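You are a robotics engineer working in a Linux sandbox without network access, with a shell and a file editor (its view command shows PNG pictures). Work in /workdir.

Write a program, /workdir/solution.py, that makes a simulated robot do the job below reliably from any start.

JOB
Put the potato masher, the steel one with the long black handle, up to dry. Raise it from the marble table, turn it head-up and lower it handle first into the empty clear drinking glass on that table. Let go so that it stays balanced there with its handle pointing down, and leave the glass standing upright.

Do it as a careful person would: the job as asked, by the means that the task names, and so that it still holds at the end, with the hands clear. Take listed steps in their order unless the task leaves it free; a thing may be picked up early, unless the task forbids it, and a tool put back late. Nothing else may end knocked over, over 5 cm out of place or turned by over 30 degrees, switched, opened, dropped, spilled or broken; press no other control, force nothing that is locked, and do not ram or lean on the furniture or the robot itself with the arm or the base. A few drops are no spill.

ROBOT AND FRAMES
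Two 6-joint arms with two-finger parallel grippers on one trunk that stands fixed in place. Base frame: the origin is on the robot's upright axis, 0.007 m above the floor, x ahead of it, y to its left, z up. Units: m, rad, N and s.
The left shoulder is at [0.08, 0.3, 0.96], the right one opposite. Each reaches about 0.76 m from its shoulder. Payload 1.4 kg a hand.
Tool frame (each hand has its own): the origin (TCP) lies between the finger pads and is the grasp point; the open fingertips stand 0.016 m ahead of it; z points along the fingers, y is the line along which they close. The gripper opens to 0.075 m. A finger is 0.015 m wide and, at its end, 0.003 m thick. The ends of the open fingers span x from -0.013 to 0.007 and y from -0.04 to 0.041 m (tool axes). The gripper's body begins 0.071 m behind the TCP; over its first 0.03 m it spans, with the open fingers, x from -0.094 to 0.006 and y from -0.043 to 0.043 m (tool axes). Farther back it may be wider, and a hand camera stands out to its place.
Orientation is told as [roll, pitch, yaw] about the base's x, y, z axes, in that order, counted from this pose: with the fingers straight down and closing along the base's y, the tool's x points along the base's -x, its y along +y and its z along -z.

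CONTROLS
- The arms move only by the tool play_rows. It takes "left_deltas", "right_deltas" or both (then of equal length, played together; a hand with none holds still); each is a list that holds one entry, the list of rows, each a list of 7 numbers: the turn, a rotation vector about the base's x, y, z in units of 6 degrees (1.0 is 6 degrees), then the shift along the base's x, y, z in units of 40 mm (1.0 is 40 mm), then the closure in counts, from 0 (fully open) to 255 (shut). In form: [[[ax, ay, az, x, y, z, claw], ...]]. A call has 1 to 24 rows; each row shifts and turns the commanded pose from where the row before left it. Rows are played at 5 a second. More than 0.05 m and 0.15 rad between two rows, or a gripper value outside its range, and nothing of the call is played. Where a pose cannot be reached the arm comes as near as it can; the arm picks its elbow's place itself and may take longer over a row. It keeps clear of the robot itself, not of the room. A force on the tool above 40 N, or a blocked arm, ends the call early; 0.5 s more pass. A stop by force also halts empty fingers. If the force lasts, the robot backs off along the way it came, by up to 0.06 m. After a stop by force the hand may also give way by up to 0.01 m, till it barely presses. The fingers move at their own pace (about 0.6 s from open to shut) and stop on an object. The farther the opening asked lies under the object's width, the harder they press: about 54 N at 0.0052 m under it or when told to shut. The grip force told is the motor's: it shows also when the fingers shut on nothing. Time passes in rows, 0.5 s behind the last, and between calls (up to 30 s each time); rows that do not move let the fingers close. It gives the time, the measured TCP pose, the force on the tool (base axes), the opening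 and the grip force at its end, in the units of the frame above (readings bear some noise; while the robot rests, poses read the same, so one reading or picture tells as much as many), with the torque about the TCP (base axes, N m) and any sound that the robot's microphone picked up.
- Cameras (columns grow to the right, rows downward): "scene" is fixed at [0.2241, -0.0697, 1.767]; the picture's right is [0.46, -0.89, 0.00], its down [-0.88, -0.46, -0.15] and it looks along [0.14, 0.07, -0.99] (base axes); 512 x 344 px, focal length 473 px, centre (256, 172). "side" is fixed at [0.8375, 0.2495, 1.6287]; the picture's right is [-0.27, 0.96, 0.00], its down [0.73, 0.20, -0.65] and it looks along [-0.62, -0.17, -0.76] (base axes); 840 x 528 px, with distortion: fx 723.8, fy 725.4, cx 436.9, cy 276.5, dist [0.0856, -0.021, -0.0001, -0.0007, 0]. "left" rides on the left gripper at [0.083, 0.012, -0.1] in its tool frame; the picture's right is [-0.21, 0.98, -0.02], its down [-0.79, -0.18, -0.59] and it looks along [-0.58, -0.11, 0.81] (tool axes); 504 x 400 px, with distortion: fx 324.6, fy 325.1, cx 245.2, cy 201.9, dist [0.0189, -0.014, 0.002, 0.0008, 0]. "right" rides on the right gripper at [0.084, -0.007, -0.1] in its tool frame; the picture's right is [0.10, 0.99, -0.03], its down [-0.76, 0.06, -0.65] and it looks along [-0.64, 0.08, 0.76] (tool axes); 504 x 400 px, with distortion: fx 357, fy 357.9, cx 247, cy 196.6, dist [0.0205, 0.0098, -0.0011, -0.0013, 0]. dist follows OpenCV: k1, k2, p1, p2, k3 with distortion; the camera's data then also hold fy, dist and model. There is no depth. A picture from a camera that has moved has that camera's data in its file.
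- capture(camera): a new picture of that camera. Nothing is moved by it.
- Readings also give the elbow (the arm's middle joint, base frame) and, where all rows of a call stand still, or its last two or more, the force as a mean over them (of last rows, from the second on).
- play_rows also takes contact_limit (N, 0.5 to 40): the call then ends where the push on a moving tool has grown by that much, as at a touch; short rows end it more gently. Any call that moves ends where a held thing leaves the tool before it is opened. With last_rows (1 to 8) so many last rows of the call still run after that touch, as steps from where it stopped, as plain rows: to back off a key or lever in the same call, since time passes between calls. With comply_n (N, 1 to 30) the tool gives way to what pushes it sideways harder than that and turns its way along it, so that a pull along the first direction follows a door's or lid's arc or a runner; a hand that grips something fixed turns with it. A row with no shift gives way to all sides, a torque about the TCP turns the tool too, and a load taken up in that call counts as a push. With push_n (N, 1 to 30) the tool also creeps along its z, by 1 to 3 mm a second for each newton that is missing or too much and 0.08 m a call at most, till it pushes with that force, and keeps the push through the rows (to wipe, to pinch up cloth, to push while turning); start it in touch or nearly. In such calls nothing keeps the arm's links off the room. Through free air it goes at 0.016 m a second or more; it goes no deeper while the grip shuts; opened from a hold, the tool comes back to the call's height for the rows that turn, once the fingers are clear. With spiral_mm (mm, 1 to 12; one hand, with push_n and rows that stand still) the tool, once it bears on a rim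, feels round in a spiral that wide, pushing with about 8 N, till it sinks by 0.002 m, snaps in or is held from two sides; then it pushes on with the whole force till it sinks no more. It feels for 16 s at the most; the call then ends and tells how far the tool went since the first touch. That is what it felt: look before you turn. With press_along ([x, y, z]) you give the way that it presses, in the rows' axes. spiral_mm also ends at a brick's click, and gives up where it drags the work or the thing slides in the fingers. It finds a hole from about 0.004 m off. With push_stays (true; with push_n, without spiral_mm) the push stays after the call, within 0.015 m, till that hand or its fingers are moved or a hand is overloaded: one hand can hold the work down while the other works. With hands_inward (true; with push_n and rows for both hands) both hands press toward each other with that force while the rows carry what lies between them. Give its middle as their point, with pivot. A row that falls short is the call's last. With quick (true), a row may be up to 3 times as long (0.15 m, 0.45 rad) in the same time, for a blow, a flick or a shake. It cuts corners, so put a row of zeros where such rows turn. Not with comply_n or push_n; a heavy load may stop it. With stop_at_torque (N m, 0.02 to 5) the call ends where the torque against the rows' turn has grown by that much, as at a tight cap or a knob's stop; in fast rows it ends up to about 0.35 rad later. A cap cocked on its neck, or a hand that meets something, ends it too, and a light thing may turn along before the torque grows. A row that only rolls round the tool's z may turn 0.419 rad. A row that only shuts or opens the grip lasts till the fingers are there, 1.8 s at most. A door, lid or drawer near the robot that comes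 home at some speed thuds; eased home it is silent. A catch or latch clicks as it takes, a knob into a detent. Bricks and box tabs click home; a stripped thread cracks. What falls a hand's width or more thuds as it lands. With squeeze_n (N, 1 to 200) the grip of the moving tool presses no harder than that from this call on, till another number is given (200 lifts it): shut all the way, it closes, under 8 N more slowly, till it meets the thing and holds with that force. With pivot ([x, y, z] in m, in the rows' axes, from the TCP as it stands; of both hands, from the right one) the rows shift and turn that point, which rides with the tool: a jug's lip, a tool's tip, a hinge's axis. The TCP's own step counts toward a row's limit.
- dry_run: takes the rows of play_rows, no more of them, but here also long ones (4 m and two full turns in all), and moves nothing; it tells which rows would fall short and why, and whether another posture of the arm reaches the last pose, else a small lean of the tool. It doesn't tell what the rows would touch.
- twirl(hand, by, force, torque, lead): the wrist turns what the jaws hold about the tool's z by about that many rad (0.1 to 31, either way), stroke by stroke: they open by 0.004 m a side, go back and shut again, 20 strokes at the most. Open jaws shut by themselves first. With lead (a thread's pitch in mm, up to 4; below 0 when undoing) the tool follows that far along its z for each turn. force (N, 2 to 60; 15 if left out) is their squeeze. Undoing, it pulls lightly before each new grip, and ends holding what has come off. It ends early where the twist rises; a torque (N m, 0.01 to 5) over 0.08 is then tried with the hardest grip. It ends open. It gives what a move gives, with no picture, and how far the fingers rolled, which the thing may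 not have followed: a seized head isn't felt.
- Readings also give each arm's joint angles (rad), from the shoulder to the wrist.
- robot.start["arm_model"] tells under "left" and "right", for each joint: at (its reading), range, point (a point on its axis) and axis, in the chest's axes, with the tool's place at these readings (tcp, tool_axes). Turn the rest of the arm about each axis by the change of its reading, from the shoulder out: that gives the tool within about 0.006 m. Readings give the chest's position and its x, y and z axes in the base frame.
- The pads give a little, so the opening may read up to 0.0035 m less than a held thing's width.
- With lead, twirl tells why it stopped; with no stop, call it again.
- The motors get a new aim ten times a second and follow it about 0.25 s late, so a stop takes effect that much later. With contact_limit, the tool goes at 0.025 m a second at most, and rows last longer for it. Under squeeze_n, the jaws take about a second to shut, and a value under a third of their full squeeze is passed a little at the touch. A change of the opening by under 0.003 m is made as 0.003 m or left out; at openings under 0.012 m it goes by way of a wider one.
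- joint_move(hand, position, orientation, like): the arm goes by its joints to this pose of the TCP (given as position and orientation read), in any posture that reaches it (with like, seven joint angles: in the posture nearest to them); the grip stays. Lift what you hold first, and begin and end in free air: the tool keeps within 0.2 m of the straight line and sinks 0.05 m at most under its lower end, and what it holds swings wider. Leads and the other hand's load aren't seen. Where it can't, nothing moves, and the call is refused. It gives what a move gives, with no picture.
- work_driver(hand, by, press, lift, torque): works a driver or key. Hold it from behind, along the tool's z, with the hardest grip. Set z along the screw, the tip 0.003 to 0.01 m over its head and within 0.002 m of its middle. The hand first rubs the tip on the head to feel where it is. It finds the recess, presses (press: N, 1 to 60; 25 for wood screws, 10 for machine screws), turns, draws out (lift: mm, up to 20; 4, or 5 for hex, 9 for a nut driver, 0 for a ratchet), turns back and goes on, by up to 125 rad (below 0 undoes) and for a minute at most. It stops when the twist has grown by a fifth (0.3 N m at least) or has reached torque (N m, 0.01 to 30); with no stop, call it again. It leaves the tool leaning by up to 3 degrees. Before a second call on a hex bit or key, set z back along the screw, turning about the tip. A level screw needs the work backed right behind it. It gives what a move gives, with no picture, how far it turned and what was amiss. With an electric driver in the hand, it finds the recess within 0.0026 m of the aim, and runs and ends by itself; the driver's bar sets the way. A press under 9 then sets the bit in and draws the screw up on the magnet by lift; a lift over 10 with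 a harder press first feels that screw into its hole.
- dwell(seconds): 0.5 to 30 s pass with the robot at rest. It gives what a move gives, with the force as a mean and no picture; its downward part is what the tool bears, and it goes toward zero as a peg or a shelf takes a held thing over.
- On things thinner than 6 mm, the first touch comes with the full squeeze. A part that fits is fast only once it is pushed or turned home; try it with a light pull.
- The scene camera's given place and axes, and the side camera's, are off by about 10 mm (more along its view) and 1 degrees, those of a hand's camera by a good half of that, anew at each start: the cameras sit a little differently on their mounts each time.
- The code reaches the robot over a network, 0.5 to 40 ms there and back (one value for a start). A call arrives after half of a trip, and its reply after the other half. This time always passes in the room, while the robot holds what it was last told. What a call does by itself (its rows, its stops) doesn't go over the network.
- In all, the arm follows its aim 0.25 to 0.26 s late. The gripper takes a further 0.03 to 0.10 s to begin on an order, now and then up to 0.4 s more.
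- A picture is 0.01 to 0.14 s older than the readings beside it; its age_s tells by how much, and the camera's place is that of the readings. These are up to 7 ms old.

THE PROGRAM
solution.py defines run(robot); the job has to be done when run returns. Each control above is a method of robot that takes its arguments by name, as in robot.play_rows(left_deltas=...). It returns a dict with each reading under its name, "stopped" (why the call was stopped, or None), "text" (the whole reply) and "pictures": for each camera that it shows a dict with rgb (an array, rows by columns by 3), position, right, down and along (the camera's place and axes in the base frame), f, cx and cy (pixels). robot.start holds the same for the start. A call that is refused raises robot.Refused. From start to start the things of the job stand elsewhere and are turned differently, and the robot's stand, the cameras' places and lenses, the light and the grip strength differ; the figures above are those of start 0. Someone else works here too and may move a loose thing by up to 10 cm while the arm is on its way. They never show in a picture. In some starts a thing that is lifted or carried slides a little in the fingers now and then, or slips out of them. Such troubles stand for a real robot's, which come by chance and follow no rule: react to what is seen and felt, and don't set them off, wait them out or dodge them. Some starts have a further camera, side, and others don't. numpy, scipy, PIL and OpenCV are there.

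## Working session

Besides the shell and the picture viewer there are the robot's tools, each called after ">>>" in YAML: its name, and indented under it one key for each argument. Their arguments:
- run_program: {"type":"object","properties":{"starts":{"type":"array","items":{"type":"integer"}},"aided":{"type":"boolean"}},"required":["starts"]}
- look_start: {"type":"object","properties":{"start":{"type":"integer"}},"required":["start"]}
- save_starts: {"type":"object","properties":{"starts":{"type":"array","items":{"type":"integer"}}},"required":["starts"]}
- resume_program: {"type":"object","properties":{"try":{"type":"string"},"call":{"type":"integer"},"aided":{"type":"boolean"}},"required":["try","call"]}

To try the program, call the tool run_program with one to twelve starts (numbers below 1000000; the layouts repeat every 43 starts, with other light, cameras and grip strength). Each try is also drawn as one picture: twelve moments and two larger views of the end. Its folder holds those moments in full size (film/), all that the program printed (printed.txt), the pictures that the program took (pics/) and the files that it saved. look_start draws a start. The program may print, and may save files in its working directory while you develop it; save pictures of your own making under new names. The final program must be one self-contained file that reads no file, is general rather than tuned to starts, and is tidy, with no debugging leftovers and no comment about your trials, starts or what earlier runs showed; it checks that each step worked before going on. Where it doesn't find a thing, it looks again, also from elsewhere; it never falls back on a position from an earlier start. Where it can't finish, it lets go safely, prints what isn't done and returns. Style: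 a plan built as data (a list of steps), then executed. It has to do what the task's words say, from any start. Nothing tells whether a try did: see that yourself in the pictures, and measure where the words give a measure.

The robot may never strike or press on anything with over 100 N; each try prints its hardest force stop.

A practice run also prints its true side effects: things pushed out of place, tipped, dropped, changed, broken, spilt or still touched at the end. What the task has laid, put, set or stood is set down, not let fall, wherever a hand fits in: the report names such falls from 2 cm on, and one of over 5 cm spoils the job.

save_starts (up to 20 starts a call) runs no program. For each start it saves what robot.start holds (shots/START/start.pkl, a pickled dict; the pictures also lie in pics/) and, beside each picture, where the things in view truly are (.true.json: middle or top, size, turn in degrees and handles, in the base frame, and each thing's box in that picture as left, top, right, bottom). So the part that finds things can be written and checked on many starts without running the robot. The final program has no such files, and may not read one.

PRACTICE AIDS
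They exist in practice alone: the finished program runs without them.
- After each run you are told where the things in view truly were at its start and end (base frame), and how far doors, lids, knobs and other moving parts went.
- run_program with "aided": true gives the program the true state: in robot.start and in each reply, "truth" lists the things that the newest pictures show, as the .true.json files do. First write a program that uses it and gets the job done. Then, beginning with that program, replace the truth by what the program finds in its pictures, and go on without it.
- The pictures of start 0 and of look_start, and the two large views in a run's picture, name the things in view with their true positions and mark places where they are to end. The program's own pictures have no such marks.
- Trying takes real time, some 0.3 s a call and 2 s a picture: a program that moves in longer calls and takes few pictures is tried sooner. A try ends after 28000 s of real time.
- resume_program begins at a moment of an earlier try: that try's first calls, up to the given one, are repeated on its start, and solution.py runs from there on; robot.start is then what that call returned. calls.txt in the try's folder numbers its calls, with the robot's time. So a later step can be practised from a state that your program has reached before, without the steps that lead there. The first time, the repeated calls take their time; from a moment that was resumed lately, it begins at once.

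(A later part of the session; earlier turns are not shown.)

```bash
cd /workdir && ./build.sh final && wc -l solution.py && awk 'length>120' solution.py | head && python -m pyflakes solution.py; cat build.sh; sed -n 1,420p solution.py
```

```text
1414 solution.py
1414 solution.py
#!/bin/sh
# ./build.sh dev | final
cd /workdir
if [ "$1" = final ]; then cat src/[a-e]_*.py > solution.py; else cat src/[a-e]_*.py src/z_dev.py > solution.py; fi
python -c "import solution" && (python -m pyflakes solution.py 2>/dev/null; wc -l solution.py)
"""Stand the potato masher, handle down, in the drinking glass.

The masher is taken by its plate, which holds it square to the fingers. Where the plate is out of
reach, the masher is first drawn closer by its handle. One hand carries it; the camera of the other
guides the handle into the glass. Poses are 4 x 4 matrices in the base frame; units are m and rad.
"""
import copy
import itertools
from collections import namedtuple

import cv2
import numpy as np
from scipy.spatial import KDTree
from scipy.spatial.transform import Rotation

X, Y, Z = np.eye(3)
rad = np.radians
norm = np.linalg.norm


class Setback(Exception):
    """A step did not work."""


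class Slip(Setback):
    """The masher has left the fingers."""


# ---------------------------------------------------------------- geometry

def turn(vector):
    """Rotation matrices of rotation vectors."""
    vector = np.asarray(vector, float)
    angle = norm(vector, axis=-1)[..., None, None] / np.pi
    cross = np.cross(np.eye(3), vector[..., None, :])
    return np.eye(3) + np.sinc(angle) * cross + 0.5 * np.sinc(angle / 2) ** 2 * cross @ cross


def about(axis, angle):
    return turn(np.asarray(angle, float)[..., None] * axis)


def pose(position=np.zeros(3), rotation=np.eye(3)):
    position, rotation = np.asarray(position, float), np.asarray(rotation, float)
    result = np.zeros(np.broadcast_shapes(position.shape[:-1], rotation.shape[:-2]) + (4, 4))
    result[..., :3, :3], result[..., :3, 3], result[..., 3, 3] = rotation, position, 1
    return result


def inverse(frame):
    return np.linalg.inv(frame)


def orient(frame, directions):
    return np.asarray(directions, float) @ np.swapaxes(frame[..., :3, :3], -1, -2)


def place(frame, points):
    """Points given in a frame (or in each of many frames), in base coordinates."""
    return orient(frame, points) + (frame[..., :3, 3] if np.ndim(points) == 1 else frame[..., None, :3, 3])


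def unit(vector):
    return vector / (norm(vector, axis=-1, keepdims=True) + 1e-12)


def heading(angle):
    return about(Z, angle)[..., 0]


def bearing_of(vector):
    return np.arctan2(vector[..., 1], vector[..., 0])


def turn_between(first, second):
    """Rotation vector that takes the first pose's axes to the second's."""
    return Rotation.from_matrix(second[..., :3, :3] @ np.swapaxes(first[..., :3, :3], -1, -2)).as_rotvec()


def blend(first, second, shares):
    """Poses on the straight way between two poses."""
    shares = np.asarray(shares)[:, None]
    return pose(first[:3, 3] + shares * (second - first)[:3, 3],
                turn(shares * turn_between(first, second)) @ first[:3, :3])


def grid(*axes):
    """All combinations of the given values, one flat array for each axis."""
    return [values.ravel() for values in np.meshgrid(*axes, indexing='ij')]


# ---------------------------------------------------------------- the robot

SIDE = {'left': 1, 'right': -1}
OTHER = {'left': 'right', 'right': 'left'}
SHOULDER = {hand: np.array([0.06, 0.3 * side, 0.96]) for hand, side in SIDE.items()}
SHOULDER_LINK, UPPER_ARM, FOREARM, WRIST_LINK = 0.02, 0.264, np.array([0.245, 0, 0.06]), 0.074
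WRIST_TO_TOOL = pose([0.1662, 0, -0.044], about(Y, np.pi / 2))
JOINT_LOW = np.array([-1.4, -1.536, 0.035, -1.536, -1.536, -2.059])
JOINT_HIGH = np.array([1.4, 2.059, 3.054, 1.536, 1.536, 2.059])
TOOL_DOWN = np.diag([-1.0, 1.0, -1.0])
BEAM_MIDDLE, BEAM_HALF = np.array([0.075, 0, 0.862]), np.array([0.115, 0.41, 0.032])
POST_MIDDLE, POST_RADIUS = np.array([-0.02, 0]), 0.04
FINGERTIP, WIDE_OPEN, GRASP_OPENING = 0.016, 0.075, 0.052
FINGER_CORNERS = np.array([[0.004, -0.002, 0.018], [-0.008, -0.002, 0.018], [0.006, 0.006, 0.018],
                           [-0.1, -0.003, -0.06], [0.008, -0.003, -0.07], [0.008, 0.042, -0.058]])
PALM_CORNERS = np.array([[x, y, -0.058] for x in (-0.1, 0.01) for y in (-0.06, 0.06)])


def hand_balls(opening):
    """Balls (x, y, z, radius) that fill the hand and its camera."""
    finger = np.array([[-0.07, 0.024, -0.066, 0.018], [-0.04, 0.022, -0.053, 0.019], [-0.008, 0.022, -0.055, 0.019],
                       [-0.028, 0.013, -0.028, 0.012], [-0.004, 0.013, -0.024, 0.012], [-0.003, 0.003, 0.006, 0.01]])
    half = np.vstack([finger + [0, opening / 2, 0, 0], [[-0.075, 0.03, -0.08, 0.028], [-0.015, 0.03, -0.08, 0.028]]])
    middle = [[-0.044, 0, -0.175, 0.036], [-0.044, 0, -0.125, 0.036], [0.02, 0, -0.12, 0.02],
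              [0.055, 0, -0.12, 0.015], [0.088, 0, -0.116, 0.022]]
    return np.vstack([middle, half, half * [1, -1, 1, 1]])


GRASPING_HAND = hand_balls(GRASP_OPENING)
LINK_BALLS = [np.array([[0, 0, 0.09, 0.045], [0, 0, 0.18, 0.045], [0, 0, 0.264, 0.06]]),
              np.array([[0.04, 0, 0.05, 0.055], [0.11, 0, 0.06, 0.042], [0.18, 0, 0.06, 0.042], [*FOREARM, 0.045]]),
              np.array([[0.03, 0, 0.04, 0.04], [0.074, 0, 0.045, 0.04]]),
              hand_balls(WIDE_OPEN)]
BALL_RADII = np.concatenate([balls[:, 3] for balls in LINK_BALLS])


def links(hand, joints):
    """Poses of the upper arm, the forearm, the wrist and the tool."""
    swing, shoulder, elbow, pitch, yaw, roll = np.moveaxis(np.asarray(joints, float), -1, 0)
    upper = pose(SHOULDER[hand], about(Z, swing)) @ pose(SHOULDER_LINK * X, about(Y, shoulder))
    fore = upper @ pose(UPPER_ARM * Z, about(Y, elbow - np.pi / 2))
    wrist = fore @ pose(FOREARM, about(Y, pitch))
    return upper, fore, wrist, wrist @ pose(WRIST_LINK * X, about(Z, yaw) @ about(X, roll)) @ WRIST_TO_TOOL


def joints_for(hand, tool):
    """Joint angles for tool poses, and the play left to the nearest limit (below 0: out of reach)."""
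    wrist = tool @ inverse(WRIST_TO_TOOL)
    x, y, z = np.moveaxis(wrist[..., :3, 3] - SHOULDER[hand], -1, 0)
    swing = np.arctan2(y, x)
    local = about(Z, -swing) @ wrist[..., :3, :3]
    slope = np.arctan2(-local[..., 2, 0], local[..., 0, 0])
    yaw = np.arcsin(np.clip(local[..., 1, 0], -1, 1))
    roll = np.arctan2(-local[..., 1, 2], local[..., 1, 1])
    out = np.hypot(x, y) - WRIST_LINK * np.cos(slope) - SHOULDER_LINK
    up = z + WRIST_LINK * np.sin(slope)
    a, b, span = UPPER_ARM, norm(FOREARM), np.hypot(out, up)
    c = np.clip(span, 0.05, a + b - 1e-6)
    shoulder = np.pi / 2 - np.arctan2(up, out) - np.arccos((a * a + c * c - b * b) / (2 * a * c))
    elbow = np.pi - np.arccos((a * a + b * b - c * c) / (2 * a * b)) + np.arctan2(FOREARM[2], FOREARM[0])
    joints = np.stack([swing, shoulder, elbow, slope - shoulder - elbow + np.pi / 2, yaw, roll], -1)
    play = np.minimum(joints - JOINT_LOW, JOINT_HIGH - joints).min(-1)
    return joints, np.minimum(play, 10 * (a + b - span))


def arm_balls(hand, joints):
    """Middles of the balls that fill an arm; their radii are BALL_RADII."""
    return np.concatenate([place(link, balls[:, :3])
                           for link, balls in zip(links(hand, joints), LINK_BALLS)], -2)


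def read_tool(reply, hand):
    rotation = Rotation.from_euler('xyz', reply[hand + '_orientation']).as_matrix() @ TOOL_DOWN
    return pose(reply[hand + '_position'], rotation)


# ---------------------------------------------------------------- the things

# The masher's frame lies in the middle of its plate: x points from the handle to the head, y along
# the plate's long side. The black grip runs from NECK to HEEL; the masher bears on its TIP.
NECK, HEEL, TIP = -0.102, -0.225, -0.257
HANDLE_HALF = np.array([0, 0.009, 0.006])
PLATE_HALF_LENGTH, PLATE_HALF_WIDTH, WIRE_SPREAD, WIRE_BEND = 0.04, 0.02, 0.035, -0.072
LYING = pose(0.021 * Z, about(Y, -rad(4)))
# The glass's frame lies in the middle of its foot.
GLASS_HEIGHT, RIM_RADIUS, FOOT_RADIUS, GLASS_FLOOR = 0.105, 0.035, 0.029, 0.008


def stroke(start, end, count):
    """Points along a line, each followed by the line's direction."""
    start, end = np.array(start, float), np.array(end, float)
    points = start + (np.arange(count)[:, None] + 0.5) / count * (end - start)
    return np.hstack([points, np.tile(unit(end - start), (count, 1))])


MASHER_BALLS = np.array([[x, 0, 0, 0.012] for x in np.linspace(TIP + 0.01, NECK, 6)]
                        + [[x, y, 0, 0.02] for x in (-0.012, -0.06) for y in (-0.022, 0.022)])
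HEAD_LINES = np.vstack([line for s in (1, -1) for line in (
    stroke([0, -PLATE_HALF_LENGTH, s * PLATE_HALF_WIDTH], [0, PLATE_HALF_LENGTH, s * PLATE_HALF_WIDTH], 7),
    stroke([0, s * WIRE_SPREAD, 0], [WIRE_BEND, s * WIRE_SPREAD, 0], 7),
    stroke([WIRE_BEND, s * WIRE_SPREAD, 0], [NECK, 0, 0], 5))])


def lying(x, y, level, yaw):
    """Poses of the masher as it lies on a table of this height, with its plate over (x, y)."""
    return pose(np.stack(np.broadcast_arrays(x, y, level), -1), about(Z, yaw)) @ LYING


def laid_flat(masher, kept):
    """The masher's pose without stray tilt; the point of its axis at x = kept stays where it is."""
    flat = lying(0, 0, 0, bearing_of(masher[:3, 0]))
    return pose(place(masher, kept * X) - place(flat, kept * X)) @ flat


# ---------------------------------------------------------------- pictures

UNSEEN = 0.2  # the support that a hidden part of a model counts for


def blurred(image, sigma):
    return cv2.GaussianBlur(image, (0, 0), sigma)


def disc(radius):
    return cv2.getStructuringElement(cv2.MORPH_ELLIPSE, (2 * int(radius) + 1,) * 2)


def camera_frame(picture):
    axes = np.array([picture['right'], picture['down'], picture['along']], float)
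    return pose(picture['position'], Rotation.from_matrix(axes.T).as_matrix())


def log_colour(picture):
    return np.log(np.asarray(picture['rgb'], np.float32) + 12)


class View:
    """A picture with its camera, its edges and the part of it that the robot leaves open."""

    def __init__(self, name, picture, readings, distance):
        self.name, self.picture, self.readings, self.distance = name, picture, readings, distance
        self.frame, self.is_level = camera_frame(picture), name not in SIDE
        self.focal = np.array([picture['f'], picture.get('fy', picture['f'])])
        self.centre = np.array([picture['cx'], picture['cy']]) - 0.5
        self.distortion = picture.get('dist', np.zeros(5))
        sigma = max(0.8, 0.001 * self.focal[0] / distance)
        colour = log_colour(picture)
        self.light = blurred(colour.mean(2), sigma)
        self.green = blurred(colour[..., 1] - colour[..., 0], 1.5 * sigma)
        tensor = 0
        for channel in (self.light, 1.5 * self.green):
            dx, dy = cv2.Sobel(channel, -1, 1, 0) / 8, cv2.Sobel(channel, -1, 0, 1) / 8
            tensor = tensor + np.dstack([dy * dy - dx * dx, -2 * dx * dy, dx * dx + dy * dy])
        tensor = blurred(tensor, 0.9 * sigma)
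        self.contrast = np.sqrt(tensor[..., 2])
        self.grain = np.percentile(self.contrast[self.light >= np.median(self.light)], 35)
        self.edges = tensor[..., :2] / (tensor[..., 2:] + np.float32((2 * self.grain) ** 2 + 1e-7))
        self.open = self.left_open(name, readings)

    @property
    def eye(self):
        return self.frame[:3, 3]

    def slide(self, points, rise):
        """The shifts along their lines of sight that raise the points by so much."""
        rays = points - self.eye
        return rays * (rise / rays[..., 2])[..., None]

    def against(self, other):
        """This view, white where it agrees with another one from the same place and dark where it differs."""
        here, there = (blurred(log_colour(view.picture), 0.9) for view in (self, other))
        there += np.median(here - there, (0, 1))
        excess = np.maximum(here - cv2.dilate(there, disc(1)), cv2.erode(there, disc(1)) - here)
        shade = 255 * np.exp(-3 * norm(np.maximum(excess, 0) + 0.1 * np.abs(here - there), axis=2, keepdims=True))
        changes = View(self.name, {**self.picture, 'rgb': np.repeat(shade, 3, 2)}, self.readings, self.distance)
        changes.frame = self.frame
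        return changes

    def sharpened(self):
        """This view with its edges thinned to their ridges, for the last touch to a fit."""
        view = copy.copy(self)
        view.edges = self.edges * (self.contrast / (cv2.dilate(self.contrast, disc(3)) + 1e-9))[..., None] ** 2
        return view

    def level_by(self, glass):
        """Turn the camera so that the glass, seen in this pose, stands upright. Returns the glass's spot."""
        righting = pose(self.eye, glass[:3, :3].T) @ pose(-self.eye)
        self.frame, self.is_level = righting @ self.frame, True
        return place(righting, glass[:3, 3])

    def left_open(self, name, readings):
        mask = np.ones(self.light.shape, np.float32)
        solids = []
        for hand in SIDE:
            tool = read_tool(readings, hand)
            if hand == name:
                finger = FINGER_CORNERS + readings[hand + '_width'] / 2 * Y
                solids += [place(tool, solid) for solid in (finger, finger * [1, -1, 1], PALM_CORNERS)]
                continue
            balls = arm_balls(hand, joints_for(hand, tool)[0])
            depths = (balls - self.eye) @ self.frame[:3, 2]
            for (u, v), depth, radius in zip(self.project(balls), depths, BALL_RADII):
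                if depth > 0.08:
                    cv2.circle(mask, (int(u), int(v)), int(radius * self.focal[0] / depth), 0, -1)
        for solid in solids:
            cv2.fillConvexPoly(mask, cv2.convexHull(self.project(solid).astype(np.int32)), 0)
        return mask

    def project(self, points):
        local = (points - self.eye) @ self.frame[:3, :3]
        depth = np.maximum(local[..., 2], 1e-3)
        x, y = local[..., 0] / depth, local[..., 1] / depth
        k1, k2, p1, p2, k3 = self.distortion
        r2 = np.minimum(x * x + y * y, 2)
        gain = 1 + r2 * (k1 + r2 * (k2 + r2 * k3)) + np.clip(2 * (p1 * y + p2 * x), -0.1, 0.1)
        return np.stack([x * gain + p2 * r2, y * gain + p1 * r2], -1) * self.focal + self.centre

    @staticmethod
    def sample(image, pixels):
        rows = pixels.reshape(-1, pixels.shape[-2], 2).astype(np.float32)
        parts = [cv2.remap(image, rows[k:k + 30000], None, cv2.INTER_LINEAR) for k in range(0, len(rows), 30000)]
        return np.concatenate(parts).reshape(pixels.shape[:-1] + image.shape[2:])

    def at(self, image, points):
        return self.sample(image, self.project(points))

    def line_support(self, points, directions):
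        """How well the picture's edges run along the given directions at the given points, up to 1."""
        pixels = self.project(points)
        du, dv = np.moveaxis(unit(self.project(points + 1e-3 * directions) - pixels), -1, 0)
        edges = self.sample(self.edges, pixels)
        support = np.maximum(edges[..., 0] * (du * du - dv * dv) + edges[..., 1] * 2 * du * dv, -0.3)
        return (UNSEEN + (support - UNSEEN) * self.sample(self.open, pixels)).mean(-1)

    def dark_support(self, inside, outside):
        """How much darker the picture is at the inner points than at the outer ones, up to 1."""
        inside, outside = self.project(inside), self.project(outside)
        seen = (self.sample(self.open, inside) > 0.99) & (self.sample(self.open, outside) > 0.99)
        step = self.sample(self.light, outside) - self.sample(self.light, inside)
        return np.where(seen, np.tanh(step / 0.45), UNSEEN).mean(-1)

    def masher_support(self, mashers):
        """Support for the handle and for the head of a masher in each of these poses."""
        axis = mashers[:, None, :3, 0]
        spine = place(mashers, np.linspace(HEEL + 0.005, NECK - 0.005, 10)[:, None] * X)
        across = unit(np.cross(axis, spine - self.eye))
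        half = norm(across @ mashers[:, :3, :3] * HANDLE_HALF, axis=-1, keepdims=True)
        near = np.cross(axis, across[:, :1]) * np.sign(((self.eye - spine[:, :1]) * axis).sum(-1, keepdims=True))
        end = spine[:, :1] - 0.005 * axis + near * norm(near @ mashers[:, :3, :3] * HANDLE_HALF, axis=-1, keepdims=True)
        steps = np.array([[0.003], [0.007]]) * axis
        handle = 0.15 * self.dark_support(end + steps, end - steps)
        handle += 0.05 * self.dark_support(spine[:, -1:], spine[:, -1:] + 0.016 * axis)
        for side in (across, -across):
            handle += 0.25 * self.dark_support(spine, spine + side * (half + 0.005))
            handle += 0.15 * self.line_support(spine + side * half, axis)
        return handle, self.line_support(place(mashers, HEAD_LINES[:, :3]), orient(mashers, HEAD_LINES[:, 3:]))

    def head_match(self, masher):
        """Support for as much of the masher's head as is in view."""
        share = self.at(self.open, place(masher, HEAD_LINES[:, :3])).mean()
        return UNSEEN + (self.masher_support(masher[None])[1][0] - UNSEEN) / max(share, 0.5)

    def glass_support(self, glasses):
        """Support for the glass in each of these poses: for its rim, sides, foot and tint."""
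        to_eye = place(inverse(glasses), self.eye)
        bearing = bearing_of(to_eye)[:, None]
        flare = (RIM_RADIUS - FOOT_RADIUS) / GLASS_HEIGHT
        edge = np.arccos(np.clip((FOOT_RADIUS + flare * to_eye[:, 2:])
                                 / (norm(to_eye[:, :2], axis=1, keepdims=True) + 1e-6), -1, 1))

        def wall(angles, heights, beyond=0.0):
            angles, heights = np.broadcast_arrays(bearing + angles, heights)
            out = np.stack([np.cos(angles), np.sin(angles), 0 * angles], -1)
            heights = heights[..., None]
            return place(glasses, out * (FOOT_RADIUS + flare * heights + beyond) + heights * Z), out

        flanks, levels = edge * np.repeat([1, -1], 8), np.tile(np.linspace(0.1, 0.9, 8), 2) * GLASS_HEIGHT
        points, out = wall(np.linspace(0, 2 * np.pi, 28, endpoint=False), GLASS_HEIGHT)
        support = 0.48 * self.line_support(points, orient(glasses, np.cross(Z, out)))
        points, out = wall(flanks, levels)
        support += 0.27 * self.line_support(points, orient(glasses, Z + flare * out))
        points, out = wall(edge * np.linspace(-1, 1, 14), np.tile([0, 0.0065], 7))
        support += 0.15 * self.line_support(points, orient(glasses, np.cross(Z, out)))
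        inner, outer = (self.at(self.green, wall(flanks[:, ::2], levels[::2], beyond)[0])
                        for beyond in (-0.012, 0.012))
        return support + 0.1 * np.tanh(np.median(inner - outer, axis=-1) / 0.03)

    def glass_symmetry(self, glasses):
        """How well the two sides of the glass mirror each other in each of these poses, up to 1."""
        heights, beyond = grid(np.linspace(0, 0.09, 10), np.linspace(-0.009, 0.006, 16))
        radii = FOOT_RADIUS + heights * (RIM_RADIUS - FOOT_RADIUS) / GLASS_HEIGHT + beyond
        aside = radii[:, None] * unit(np.cross(Z, place(inverse(glasses), self.eye)))[:, None]
        sides = [self.at(self.light, place(glasses, heights[:, None] * Z + side)) for side in (aside, -aside)]
        left, right = np.diff(np.reshape(sides, (2, -1, 10, 16)))
        return (2 * (left * right).sum(-1) / ((left ** 2 + right ** 2).sum(-1) + 8e-4)).mean(-1)


def climb(support, spread, count=500, rounds=9, shrink=0.62):
    """Offsets of about the given spread that have the best support, and that support."""
    random = np.random.default_rng(0)
    spread = np.asarray(spread, float)
    best = np.zeros((1, len(spread)))
    for k in range(rounds):
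        size = count * 3 if k == 0 else count
        steps = shrink ** k * random.standard_normal((size, len(spread)))
        trials = np.vstack([best, best[random.integers(len(best), size=size)] + steps])
        scores = support(trials * spread) - 0.004 * (trials ** 2).sum(1)
        best = trials[np.argsort(-scores)[:12]]
    return best[0] * spread, scores.max()


def sight_axes(view, point):
    """Directions across and along the line of sight to a point, as rows."""
    along = unit(point - view.eye)
    across = unit(np.cross(view.frame[:3, 1], along))
    return np.array([across, np.cross(along, across), along])


def fit_glass(view, guess, level, support, spread):
    """The pose of the glass near a guess, and its support.

    Seen from a hand it may seem tilted, but the camera's height over its foot is known.
    """
    middle = place(guess, 0.7 * GLASS_HEIGHT * Z)
    axes = sight_axes(view, middle)

    def moved(offsets):
        return pose(middle + offsets[..., :3] @ axes, turn(offsets[..., 3:] @ [X, Y])) @ pose(-middle) @ guess
python3.13: No module named pyflakes
```

```bash
cd /workdir && sed -n 420,860p solution.py
```

```text
    def merit(offsets):
        glasses = moved(offsets)
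        return support(glasses) - 35 * (place(inverse(glasses), view.eye)[:, 2] + level - view.eye[2]) ** 2

    scales = [0.6, 0.6, 2.4, 0, 0] if view.is_level else [1, 1, 5, 15, 15]
    offset, best = climb(merit, spread * np.array(scales), 300)
    return moved(offset), best


def fit_masher(views, guess, shift, tilt, pivot=-0.11, head_share=0.5, count=500):
    """The masher's pose near a guess, and its support.

    It is shifted across and along the first view, and tilted about its own axes through the pivot.
    """
    middle = guess @ pose(pivot * X)
    axes = sight_axes(views[0], middle[:3, 3])

    def moved(offsets):
        return pose(offsets[..., :3] @ axes) @ middle @ pose(rotation=turn(offsets[..., 3:])) @ pose(-pivot * X)

    def support(offsets):
        mashers = moved(offsets)
        handle, head = np.mean([view.masher_support(mashers) for view in views], 0)
        return handle + head_share * (head - handle)

    offset, best = climb(support, [*shift, *tilt], count)
    return moved(offset), best


# ---------------------------------------------------------------- the table seen from above

CELL = 0.003
MAP_X, MAP_Y = np.arange(0.0, 1.15, CELL), np.arange(-0.8, 0.8, CELL)


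def map_points(level):
    x, y = np.meshgrid(MAP_X, MAP_Y, indexing='ij')
    return np.dstack([x, y, np.full_like(x, level)])


def look_up(field, points):
    rows = np.clip(np.rint((points[..., 0] - MAP_X[0]) / CELL).astype(int), 0, len(MAP_X) - 1)
    columns = np.clip(np.rint((points[..., 1] - MAP_Y[0]) / CELL).astype(int), 0, len(MAP_Y) - 1)
    return field[rows, columns]


def depth_in(mask):
    """For each cell, how far it lies inside the mask (below 0: outside)."""
    inside, outside = (cv2.distanceTransform(part.astype(np.uint8), cv2.DIST_L2, 5) for part in (mask, ~mask))
    return np.clip(inside - outside, -500, 500) * CELL


def peaks(scores, count, apart=0.04):
    """Cells of the highest separate peaks of a map."""
    scores = scores.astype(np.float32)
    for _ in range(count):
        cell = np.unravel_index(scores.argmax(), scores.shape)
        if scores[cell] <= 0:
            return
        yield cell
        cv2.circle(scores, (int(cell[1]), int(cell[0])), int(apart / CELL), 0, -1)


def map_table(view, level):
    """Masks of the table's top and of what stands on it or hides it."""
    points = map_points(level)
    contrast = np.where(view.at(view.open, points) > 0.5, view.at(view.contrast, points), 1)
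    smooth = cv2.morphologyEx((contrast < 0.04).astype(np.uint8), cv2.MORPH_OPEN, disc(3))
    _, labels = cv2.connectedComponents(cv2.erode(smooth, disc(5)))
    brightness = np.bincount(labels.ravel(), np.exp(2 * view.at(view.light, points)).ravel())
    if len(brightness) < 2:
        raise Setback('the table is not to be seen')
    bare = cv2.dilate((labels == 1 + brightness[1:].argmax()).astype(np.uint8), disc(6))
    top = cv2.fillConvexPoly(np.zeros_like(bare), cv2.convexHull(cv2.findNonZero(bare)), 1) > 0
    covered = (depth_in(top) > 0.015) & (bare == 0)
    return top, covered & (depth_in(covered & (contrast > 0.085)) > -0.015)


def find_lying_masher(view, level, region):
    """The best match for the masher lying in a region of the map, and its support."""
    points = map_points(level)
    seen = (view.at(view.open, points) > 0.99) & region
    light = view.at(view.light, points)
    if not seen.any():
        return None, 0.0
    dark = np.clip(cv2.morphologyEx(light, cv2.MORPH_BLACKHAT, disc(0.018 / CELL)) / 0.6, 0, 1) * seen
    x, y = np.meshgrid(*[np.arange(-25, 26) * CELL] * 2, indexing='ij')
    yaws, length = rad(np.arange(0, 180, 5)), NECK - HEEL
    responses = []
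    for yaw in yaws:
        along, across = np.abs(x * np.cos(yaw) + y * np.sin(yaw)), np.abs(y * np.cos(yaw) - x * np.sin(yaw))
        bar = (along < length / 2) & (across < 0.007)
        flanks = (along < length / 2 + 0.01) & (np.abs(across - 0.019) < 0.004)
        responses.append(cv2.filter2D(dark, -1, bar / bar.sum() - flanks / flanks.sum()))
    best = None, 0.0
    response = np.max(responses, 0)
    for cell in peaks(response * (response > max(0.25, 0.6 * response.max())), 3):
        bar_yaw = yaws[np.argmax([each[cell] for each in responses])]
        for yaw in (bar_yaw, bar_yaw + np.pi):
            guess = lying(*(points[cell] - (NECK + HEEL) / 2 * heading(yaw)), yaw)
            match = fit_masher([view], guess, (0.005, 0.005, 0.012), rad([2, 2, 2.5]))
            best = max(best, match, key=lambda each: each[1])
    return best


def find_standing_masher(view, foot):
    """The best match for the masher standing in the glass, and its support."""
    bearing, lean, spin = grid(rad(np.arange(0, 360, 6)), rad([0, 12, 20, 24, 28]), rad(np.arange(0, 180, 20)))
    axes = about(Z, bearing) @ about(Y, lean - np.pi / 2) @ about(X, spin)
    guesses = pose(foot + GLASS_FLOOR * Z - 0.052 * lean[:, None] * heading(bearing), axes) @ pose(-TIP * X)
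    guess = guesses[np.argmax(np.dot([0.7, 0.3], view.masher_support(guesses)))]
    return fit_masher([view], guess, (0.004, 0.004, 0.006), rad([12, 3, 3]), -0.16, 0.3)


def find_glasses(view, level, region, count):
    """Matches for the glass in a region of the map, with their support, the best first."""
    points = map_points(level)
    region = region & (view.at(view.open, points + 0.7 * GLASS_HEIGHT * Z) > 0.5)
    scores = np.zeros(region.shape)
    if region.any():
        scores[region] = view.glass_support(pose(points[region]))
    matches = [fit_glass(view, pose(points[cell]), level, view.glass_support, 0.005)
               for cell in peaks(scores, count, 0.02)]
    return sorted(matches, key=lambda match: -match[1])


# ---------------------------------------------------------------- planning

SLIM_HEIGHT, BULKY_HEIGHT = 0.03, 0.09  # other things are taken to be about as high as they are wide
LEAST_PLAY = 0.08
HOVER, LIFT, WITHDRAWAL = 0.095, 0.035, pose(-0.08 * Z)
LEAN, TIP_ASIDE = rad(19), 0.02  # about as the masher comes to rest in the glass


def outside(*gaps):
    """Distance to a solid, from the gaps to it along axes that stand square to each other."""
    gaps = np.array(gaps)
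    return norm(np.maximum(gaps, 0), axis=0) + np.minimum(gaps.max(0), 0)


def between(middles, radii, balls):
    """The least gap between each set of balls and the fixed balls (rows of x, y, z, radius)."""
    squares = (middles ** 2).sum(-1)[..., None] - 2 * middles @ balls[:, :3].T + (balls[:, :3] ** 2).sum(-1)
    return ((np.sqrt(np.maximum(squares, 0)) - balls[:, 3]).min(-1) - radii).min(-1)


def as_balls(middles, radii):
    return np.column_stack([middles.reshape(-1, 3), np.resize(radii, middles.size // 3)])


class Room:
    """The table and what the hands have to keep clear of."""

    def __init__(self, level, top, things, glass=None):
        self.level, self.on_table, self.from_things = level, depth_in(top), -depth_in(things)
        self.from_bulky = -depth_in(self.from_things < -0.021) - 0.024
        self.shift, self.glass = np.zeros(3), glass

    def move(self, shift):
        self.shift, self.glass, self.level = self.shift + shift, self.glass + shift, self.level + shift[2]

    def inland(self, points):
        """How far points lie inside the table's edge."""
        return look_up(self.on_table, points - self.shift)

    def elbow_room(self, points):
        """How far points lie from the other things, seen from above."""
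        return look_up(self.from_things, points - self.shift)

    def clearance(self, middles, radii):
        """The least gap between each set of balls and the things, the glass and the trunk."""
        height = middles[..., 2] - self.level
        gaps = [outside(self.elbow_room(middles), height - SLIM_HEIGHT) + 0.01,
                outside(look_up(self.from_bulky, middles - self.shift), height - BULKY_HEIGHT) + 0.01,
                outside(*np.moveaxis(np.abs(middles - BEAM_MIDDLE) - BEAM_HALF, -1, 0)),
                norm(middles[..., :2] - POST_MIDDLE, axis=-1) - POST_RADIUS]
        if self.glass is not None:
            apart = middles - self.glass
            gaps.append(outside(norm(apart[..., :2], axis=-1) - RIM_RADIUS, apart[..., 2] - GLASS_HEIGHT))
        return (np.min(gaps, 0) - radii).min(-1)

    def hand_clearance(self, tools):
        return self.clearance(place(tools, GRASPING_HAND[:, :3]), GRASPING_HAND[:, 3])

    def masher_clearance(self, mashers):
        middles = place(mashers, MASHER_BALLS[:, :3])
        return np.minimum(self.clearance(middles, MASHER_BALLS[:, 3]), self.inland(middles).min(-1))


Grips = namedtuple('Grips', 'held skew poise')
Grasp = namedtuple('Grasp', 'hand approach held spot')  # spot: where to lay the masher, or None for the glass


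def grips_at(spots, across, pitches, rolls=(0,), skews=(0,)):
    """Ways to hold the lying masher with the fingertips on the table.

    Held is the tool's pose in the masher's frame. Skew is how the masher turns to that pose as the
    fingers close on it askew. Poise rates how plain the grip is.
    """
    spot, flip, pitch, roll, skew = grid(range(len(spots)), [0, np.pi], rad(pitches), rad(rolls), rad(skews))
    points = np.array(spots)[spot] @ [X, Y]
    points[:, 2] = FINGERTIP + 0.012 * np.abs(roll) - place(LYING, points)[:, 2]
    held = pose(points, about(X, roll) @ TOOL_DOWN @ about(Z, across + flip) @ about(Y, -pitch))
    overhang = np.maximum(NECK - points[:, 0], 0)
    poise = 1 - 0.4 * np.abs(pitch - 0.1) - 0.7 * np.abs(skew) - (0.7 + 6 * overhang) * np.abs(roll) - 2 * overhang
    poise *= 1 - 14 * np.abs(points[:, 1])
    grips = held, pose(points, about(Z, skew)) @ pose(-points), np.maximum(poise, 0.02)
    body = GRASPING_HAND[GRASPING_HAND[:, 2] < -0.07]
    lowest = (place(LYING @ held, body[:, :3])[..., 2] - body[:, 3]).min(-1)
    rides_over = overhang * np.abs(roll) > 0.03  # the higher finger would miss the low end of the handle
    return Grips(*(values[(lowest > 0.005) & ~rides_over] for values in grips))


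PITCHES, ROLLS, SKEWS = [-10, 0, 10, 20, 29, 37], [0, -12, 12, -24, 24], [0, -20, 20]
HANDLE_SPOTS = [(x, 0) for x in (-0.122, -0.15, -0.18, -0.205)]
WIRE_SPOTS = [(-0.045, -WIRE_SPREAD), (-0.045, WIRE_SPREAD)]
PLATE_GRIPS = grips_at([(0, 0)], np.pi / 2, PITCHES)
SHIFT_GRIPS = Grips(*map(np.concatenate, zip(
    grips_at([(0, 0)], np.pi / 2, PITCHES, skews=SKEWS),
    grips_at(HANDLE_SPOTS, 0, PITCHES, ROLLS, SKEWS),
    grips_at(WIRE_SPOTS, 0, PITCHES[1:], ROLLS, SKEWS))))
FAR_GRIPS = Grips(*map(np.concatenate, zip(
    grips_at(HANDLE_SPOTS + [(-0.215, 0)], 0, [37, 42], ROLLS, SKEWS + [-35, 35]),
    grips_at(WIRE_SPOTS, 0, PITCHES[1:] + [42], [-24, 24, -35, 35, -45, 45], SKEWS))))


def hovering(tools, height=HOVER):
    """The tool drawn back along its fingers till it is this much higher."""
    return tools @ pose(height * Z / np.minimum(tools[..., 2, 2:3], -0.7))


def rate_grasps(room, hand, tools):
    """From 0 (barely possible) to 1 (ample reach and room) for each of these tool poses."""
    stations = np.array([tools, pose(LIFT * Z) @ tools, hovering(tools)])
    rating = (joints_for(hand, stations)[1].min(0) - LEAST_PLAY) / 0.25
    reached = rating > 0
    gap = room.hand_clearance(stations[:, reached]).min(0)
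    rating[reached] = np.minimum(rating[reached], (gap - 0.01) / 0.04)
    return np.minimum(rating, 1)


def plan_stations(hand, glass, held):
    """The best poses of the masher, from the foot of the glass, on its way in, and their rating.

    Its tip is over the rim, deep in the glass, beside the wall and at last on the floor. It ends
    leaning with the handle's narrow side at the rim: let go upright, it would fall against the rim
    and tip the glass.
    """
    swing, entry, side = grid(rad(np.arange(-60, 61, 15)), rad([0, 7, 13]), [1, -1])
    outward = bearing_of(glass - SHOULDER[hand])
    upright = about(Y, -np.pi / 2)
    upright = about(Z, outward + swing - bearing_of(upright @ held[:3, 2])) @ upright
    lean_way = side[:, None] * upright[..., 1]
    reaching, leaning = entry[:, None] * np.cross(heading(outward), Z), LEAN * np.cross(Z, lean_way)
    tips = [(GLASS_HEIGHT + 0.045) * Z, 0.05 * Z, 0.035 * Z - 0.8 * TIP_ASIDE * lean_way,
            GLASS_FLOOR * Z - TIP_ASIDE * lean_way]
    tilts = turn([reaching, reaching / 2, leaning, leaning])
    stations = np.array([pose(tip, tilt @ upright) @ pose(-TIP * X) for tip, tilt in zip(tips, tilts)])
    tools = pose(glass) @ stations @ held
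    play = joints_for(hand, np.concatenate([tools, tools[-1:] @ WITHDRAWAL]))[1].min(0)
    rating = np.minimum((play - LEAST_PLAY) / 0.25, 1)
    slipping_out = np.maximum((lean_way * tools[0, :, :3, 2]).sum(1), 0)
    in_the_way = np.abs(swing + rad(26) * SIDE[hand])  # the wrist is best kept out of the other hand's view
    rating *= np.where(rating > 0, 1 - 0.2 * in_the_way - 1.5 * entry - 0.5 * slipping_out, 1)
    return stations[:, rating.argmax()], rating.max()


def rate_plate_grasps(room, mashers):
    """Ratings, by hand, masher pose and grip, for taking the masher by its plate to the glass."""
    ratings = []
    for hand in SIDE:
        onward = [plan_stations(hand, room.glass, held)[1] for held in PLATE_GRIPS.held]
        rating = rate_grasps(room, hand, mashers[:, None] @ PLATE_GRIPS.held)
        ratings.append(np.minimum(rating, onward) * PLATE_GRIPS.poise)
    return np.array(ratings)


def free_spots(room):
    """Poses in which the masher could lie on the table before the robot."""
    x, y, yaw = grid(np.arange(0.3, 0.72, 0.035), np.arange(-0.42, 0.43, 0.035), rad(np.arange(0, 360, 15)))
    spots = lying(x, y, room.level, yaw)
    spots[:, :3, 3] -= NECK * heading(yaw)
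    return spots[room.masher_clearance(spots) > 0.04]


def plan_shift(room, masher, grips, to_beat=0):
    """A grasp by which the masher can be laid where its plate is easier to take, or None.

    If one shift cannot bring it to such a spot, it is brought nearer to one.
    """
    spots = free_spots(room)
    worth = rate_plate_grasps(room, spots).max((0, 2))
    if not (worth > to_beat).any():
        return None
    ends = place(np.concatenate([[masher], spots]), [[0, 0, 0], TIP * X]).reshape(-1, 6)
    travel = norm(ends[1:] - ends[0], axis=1)
    remaining = KDTree(ends[1:][worth > to_beat]).query(ends)[0]
    worth = np.where(worth > to_beat, worth, -2 - 5 * remaining[1:]) - 1.4 * travel
    useful = remaining[1:] <= max(remaining[0] - 0.04, 0)
    spots, worth = spots[useful], worth[useful]
    options = []
    for hand in SIDE:
        ease = rate_grasps(room, hand, masher @ grips.skew @ grips.held)
        for k in np.argsort(-ease * grips.poise)[:min(40, (ease > 0).sum())]:
            held, skew, poise = (values[k] for values in grips)
            there = rate_grasps(room, hand, spots @ held)
            merit = worth + 1.5 * poise * np.minimum(ease[k], there)
            options += [(merit[j], Grasp(hand, skew @ held, held, spots[j])) for j in np.flatnonzero(there > 0)]
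    for _, grasp in sorted(options, key=lambda option: -option[0]):
        tools = blend(masher @ grasp.approach, grasp.spot @ grasp.held, np.linspace(0, 1, 16))
        gaps = room.masher_clearance(tools @ inverse(grasp.held)), room.hand_clearance(tools)
        if (gaps[0].min() >= min(0.03, room.masher_clearance(masher) - 0.003)
                and gaps[1].min() >= min(0.03, gaps[1][0] - 0.003)
                and joints_for(grasp.hand, pose(LIFT * Z) @ tools)[1].min() > LEAST_PLAY):
            return grasp
    return None


def plan_grasp(room, masher):
    """The next grasp: by the plate if that leads to the glass with ease, else one that shifts the masher."""
    ratings = rate_plate_grasps(room, masher[None])[:, 0]
    hand, grip = np.unravel_index(ratings.argmax(), ratings.shape)
    held, rating = PLATE_GRIPS.held[grip], ratings.max()
    if rating > 0:
        shift = rating < 0.45 and plan_shift(room, masher, SHIFT_GRIPS, rating + 0.2)
        return shift or Grasp(list(SIDE)[hand], held, held, None)
    for grips, doubt in ((SHIFT_GRIPS, 0), (FAR_GRIPS, 0), (FAR_GRIPS, 0.01), (FAR_GRIPS, 0.02)):
        grasp = plan_shift(room, pose(-doubt * X) @ masher, grips)  # it may lie nearer than it seems
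        if grasp:
            return grasp
    raise Setback('no hand can take the masher to the glass')


def plan_way(room, hand, start, goal, fixed, grip=None):
    """Tool poses along a curve in joint space that keeps the arm and what it holds in the clear."""
    first, last = joints_for(hand, start)[0], joints_for(hand, goal)[0]
    radii = BALL_RADII if grip is None else np.concatenate([BALL_RADII, MASHER_BALLS[:, 3]])

    def curves(bends, count):
        shares = np.linspace(0, 1, count)[:, None]
        return first + shares * (last - first) + np.sin(np.pi * shares * [1, 2, 3]) @ bends.reshape(-1, 3, 6)

    def examine(joints):
        middles, tools = arm_balls(hand, joints), links(hand, joints)[-1]
        overhang = np.zeros(joints.shape[:-1])
        if grip is not None:
            mashers = tools @ inverse(grip)
            middles = np.concatenate([middles, place(mashers, MASHER_BALLS[:, :3])], -2)
            overhang = np.maximum(0.08 - room.inland(place(mashers, NECK * X)), 0)
        gap = np.min([room.clearance(middles, radii), between(middles, radii, fixed),
                      (middles[..., 2] - radii).min(-1) - room.level], 0)
        play = np.minimum(np.minimum(joints - JOINT_LOW, JOINT_HIGH - joints).min(-1), joints_for(hand, tools)[1])
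        length = norm(np.diff(middles, axis=-3), axis=-1).max(-1).sum(-1)
        return gap, play, length + 3 * overhang.mean(-1)

    def merit(bends):
        gap, play, cost = examine(curves(bends, 26))
        want = np.maximum(0.05 - gap, 0) + 0.3 * np.maximum(0.15 - play, 0)
        return -cost - 30 * want.mean(-1) - 30 * want.max(-1)

    def fits(bends, least_gap, least_play):
        gap, play, _ = examine(curves(bends, 60)[0])
        return (gap.min() > min(least_gap, gap[0], gap[-1]) - 0.004
                and play.min() > min(least_play, play[0], play[-1]) - 0.02)

    bends = np.zeros(18)
    if grip is not None or not fits(bends, 0.045, 0.12):
        for width, count in ((0.25, 80), (0.5, 300)):
            bends, _ = climb(merit, np.repeat([width, width / 2, width / 4], 6), count, 14, 0.8)
            if fits(bends, 0.02, 0.05):
                break
        else:
            raise Setback(f'there is no clear way for the {hand} arm')
    return links(hand, curves(bends, 500)[0])[-1]


def plan_vantages(room, hand, lens, marks, fixed, screens):
    """Tool poses from which the hand's camera sees the marks, with their lines of sight and merit.

    The lens is an earlier view of that camera with the tool's pose in it; it tells what the fingers
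    hide. The arm keeps clear of the fixed balls, and both it and its view keep clear of the screens.
    """
    view, tool = lens
    bearing, slope, distance, roll, dip = grid(rad(np.arange(0, 360, 10)), rad([30, 40, 50, 62]),
                                               [0.28, 0.35, 0.43], rad(np.arange(0, 360, 20)), rad([10, 20]))
    axes = about(Z, bearing) @ about(Y, slope + np.pi / 2) @ about(Z, roll)
    cameras = pose(marks.mean(0) - distance[:, None] * axes[..., 2], axes @ about(X, -dip))
    tools = cameras @ inverse(view.frame) @ tool
    joints, play = joints_for(hand, tools)
    middles, gap = arm_balls(hand, joints[play > 0.15]), np.zeros(len(tools))
    gap[play > 0.15] = np.min([room.clearance(middles, BALL_RADII),
                               between(middles, BALL_RADII, np.vstack([fixed, screens])),
                               (middles[..., 2] - BALL_RADII).min(-1) - room.level - GLASS_HEIGHT], 0)
    merit = np.minimum(play, 0.3) + 10 * np.minimum(gap, 0.07) - 1.5 * distance - 0.5 * slope
    cameras, tools, sights, merit = (values[gap > 0.035] for values in (cameras, tools, axes[..., 2], merit))
    if len(tools):
        eyes = cameras[:, None, :3, 3]
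        rays, to_screens = unit(marks - eyes), screens[:, :3] - eyes
        misses = (to_screens ** 2).sum(-1)[:, None] - np.maximum(rays @ np.swapaxes(to_screens, 1, 2), 0) ** 2
        hidden = (misses < (screens[:, 3] + 0.01) ** 2).any(-1)
        shown = view.at(view.open, place(view.frame @ inverse(cameras), marks))
        behind = eyes + rays * (room.level - eyes[..., 2:]) / np.minimum(rays[..., 2:], -0.02)
        plain = np.minimum(room.inland(behind), room.elbow_room(behind)) > 0.01
        merit += (3 * shown - 4 * hidden + plain).mean(-1)
    return tools, sights, merit


# ---------------------------------------------------------------- moving

ROW_TURN, ROW_SHIFT = rad(6), 0.04  # the units of a row
BRISK, STEADY, SLOW, GENTLE = 0.035, 0.02, 0.01, 0.005  # the way gone in a row
PARKED = {hand: links(hand, [0.9 * side, -0.45, 2.05, 1.0, 0, 0])[-1] for hand, side in SIDE.items()}


class Arms:
    """Moves the arms. Rows are counted from the measured pose, so each move makes up for the sag so far."""

    def __init__(self, robot):
        self.robot, self.readings = robot, robot.start
        self.claw = dict.fromkeys(SIDE, 0)

    def tool(self, hand):
        return read_tool(self.readings, hand)

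    def width(self, hand):
        return self.readings[hand + '_width']

    def balls(self, hand, tools=None):
        tools = self.tool(hand) if tools is None else tools
        return as_balls(arm_balls(hand, joints_for(hand, tools)[0]), BALL_RADII)

    def come_to_rest(self):
        self.readings = self.robot.dwell(seconds=1.0)

    def play(self, hand, steps):
        rows = [[*map(float, step), self.claw[hand]] for step in steps]
        self.readings = self.robot.play_rows(**{hand + '_deltas': [rows]})
        return self.readings['stopped']

    def grip(self, hand, opening):
```

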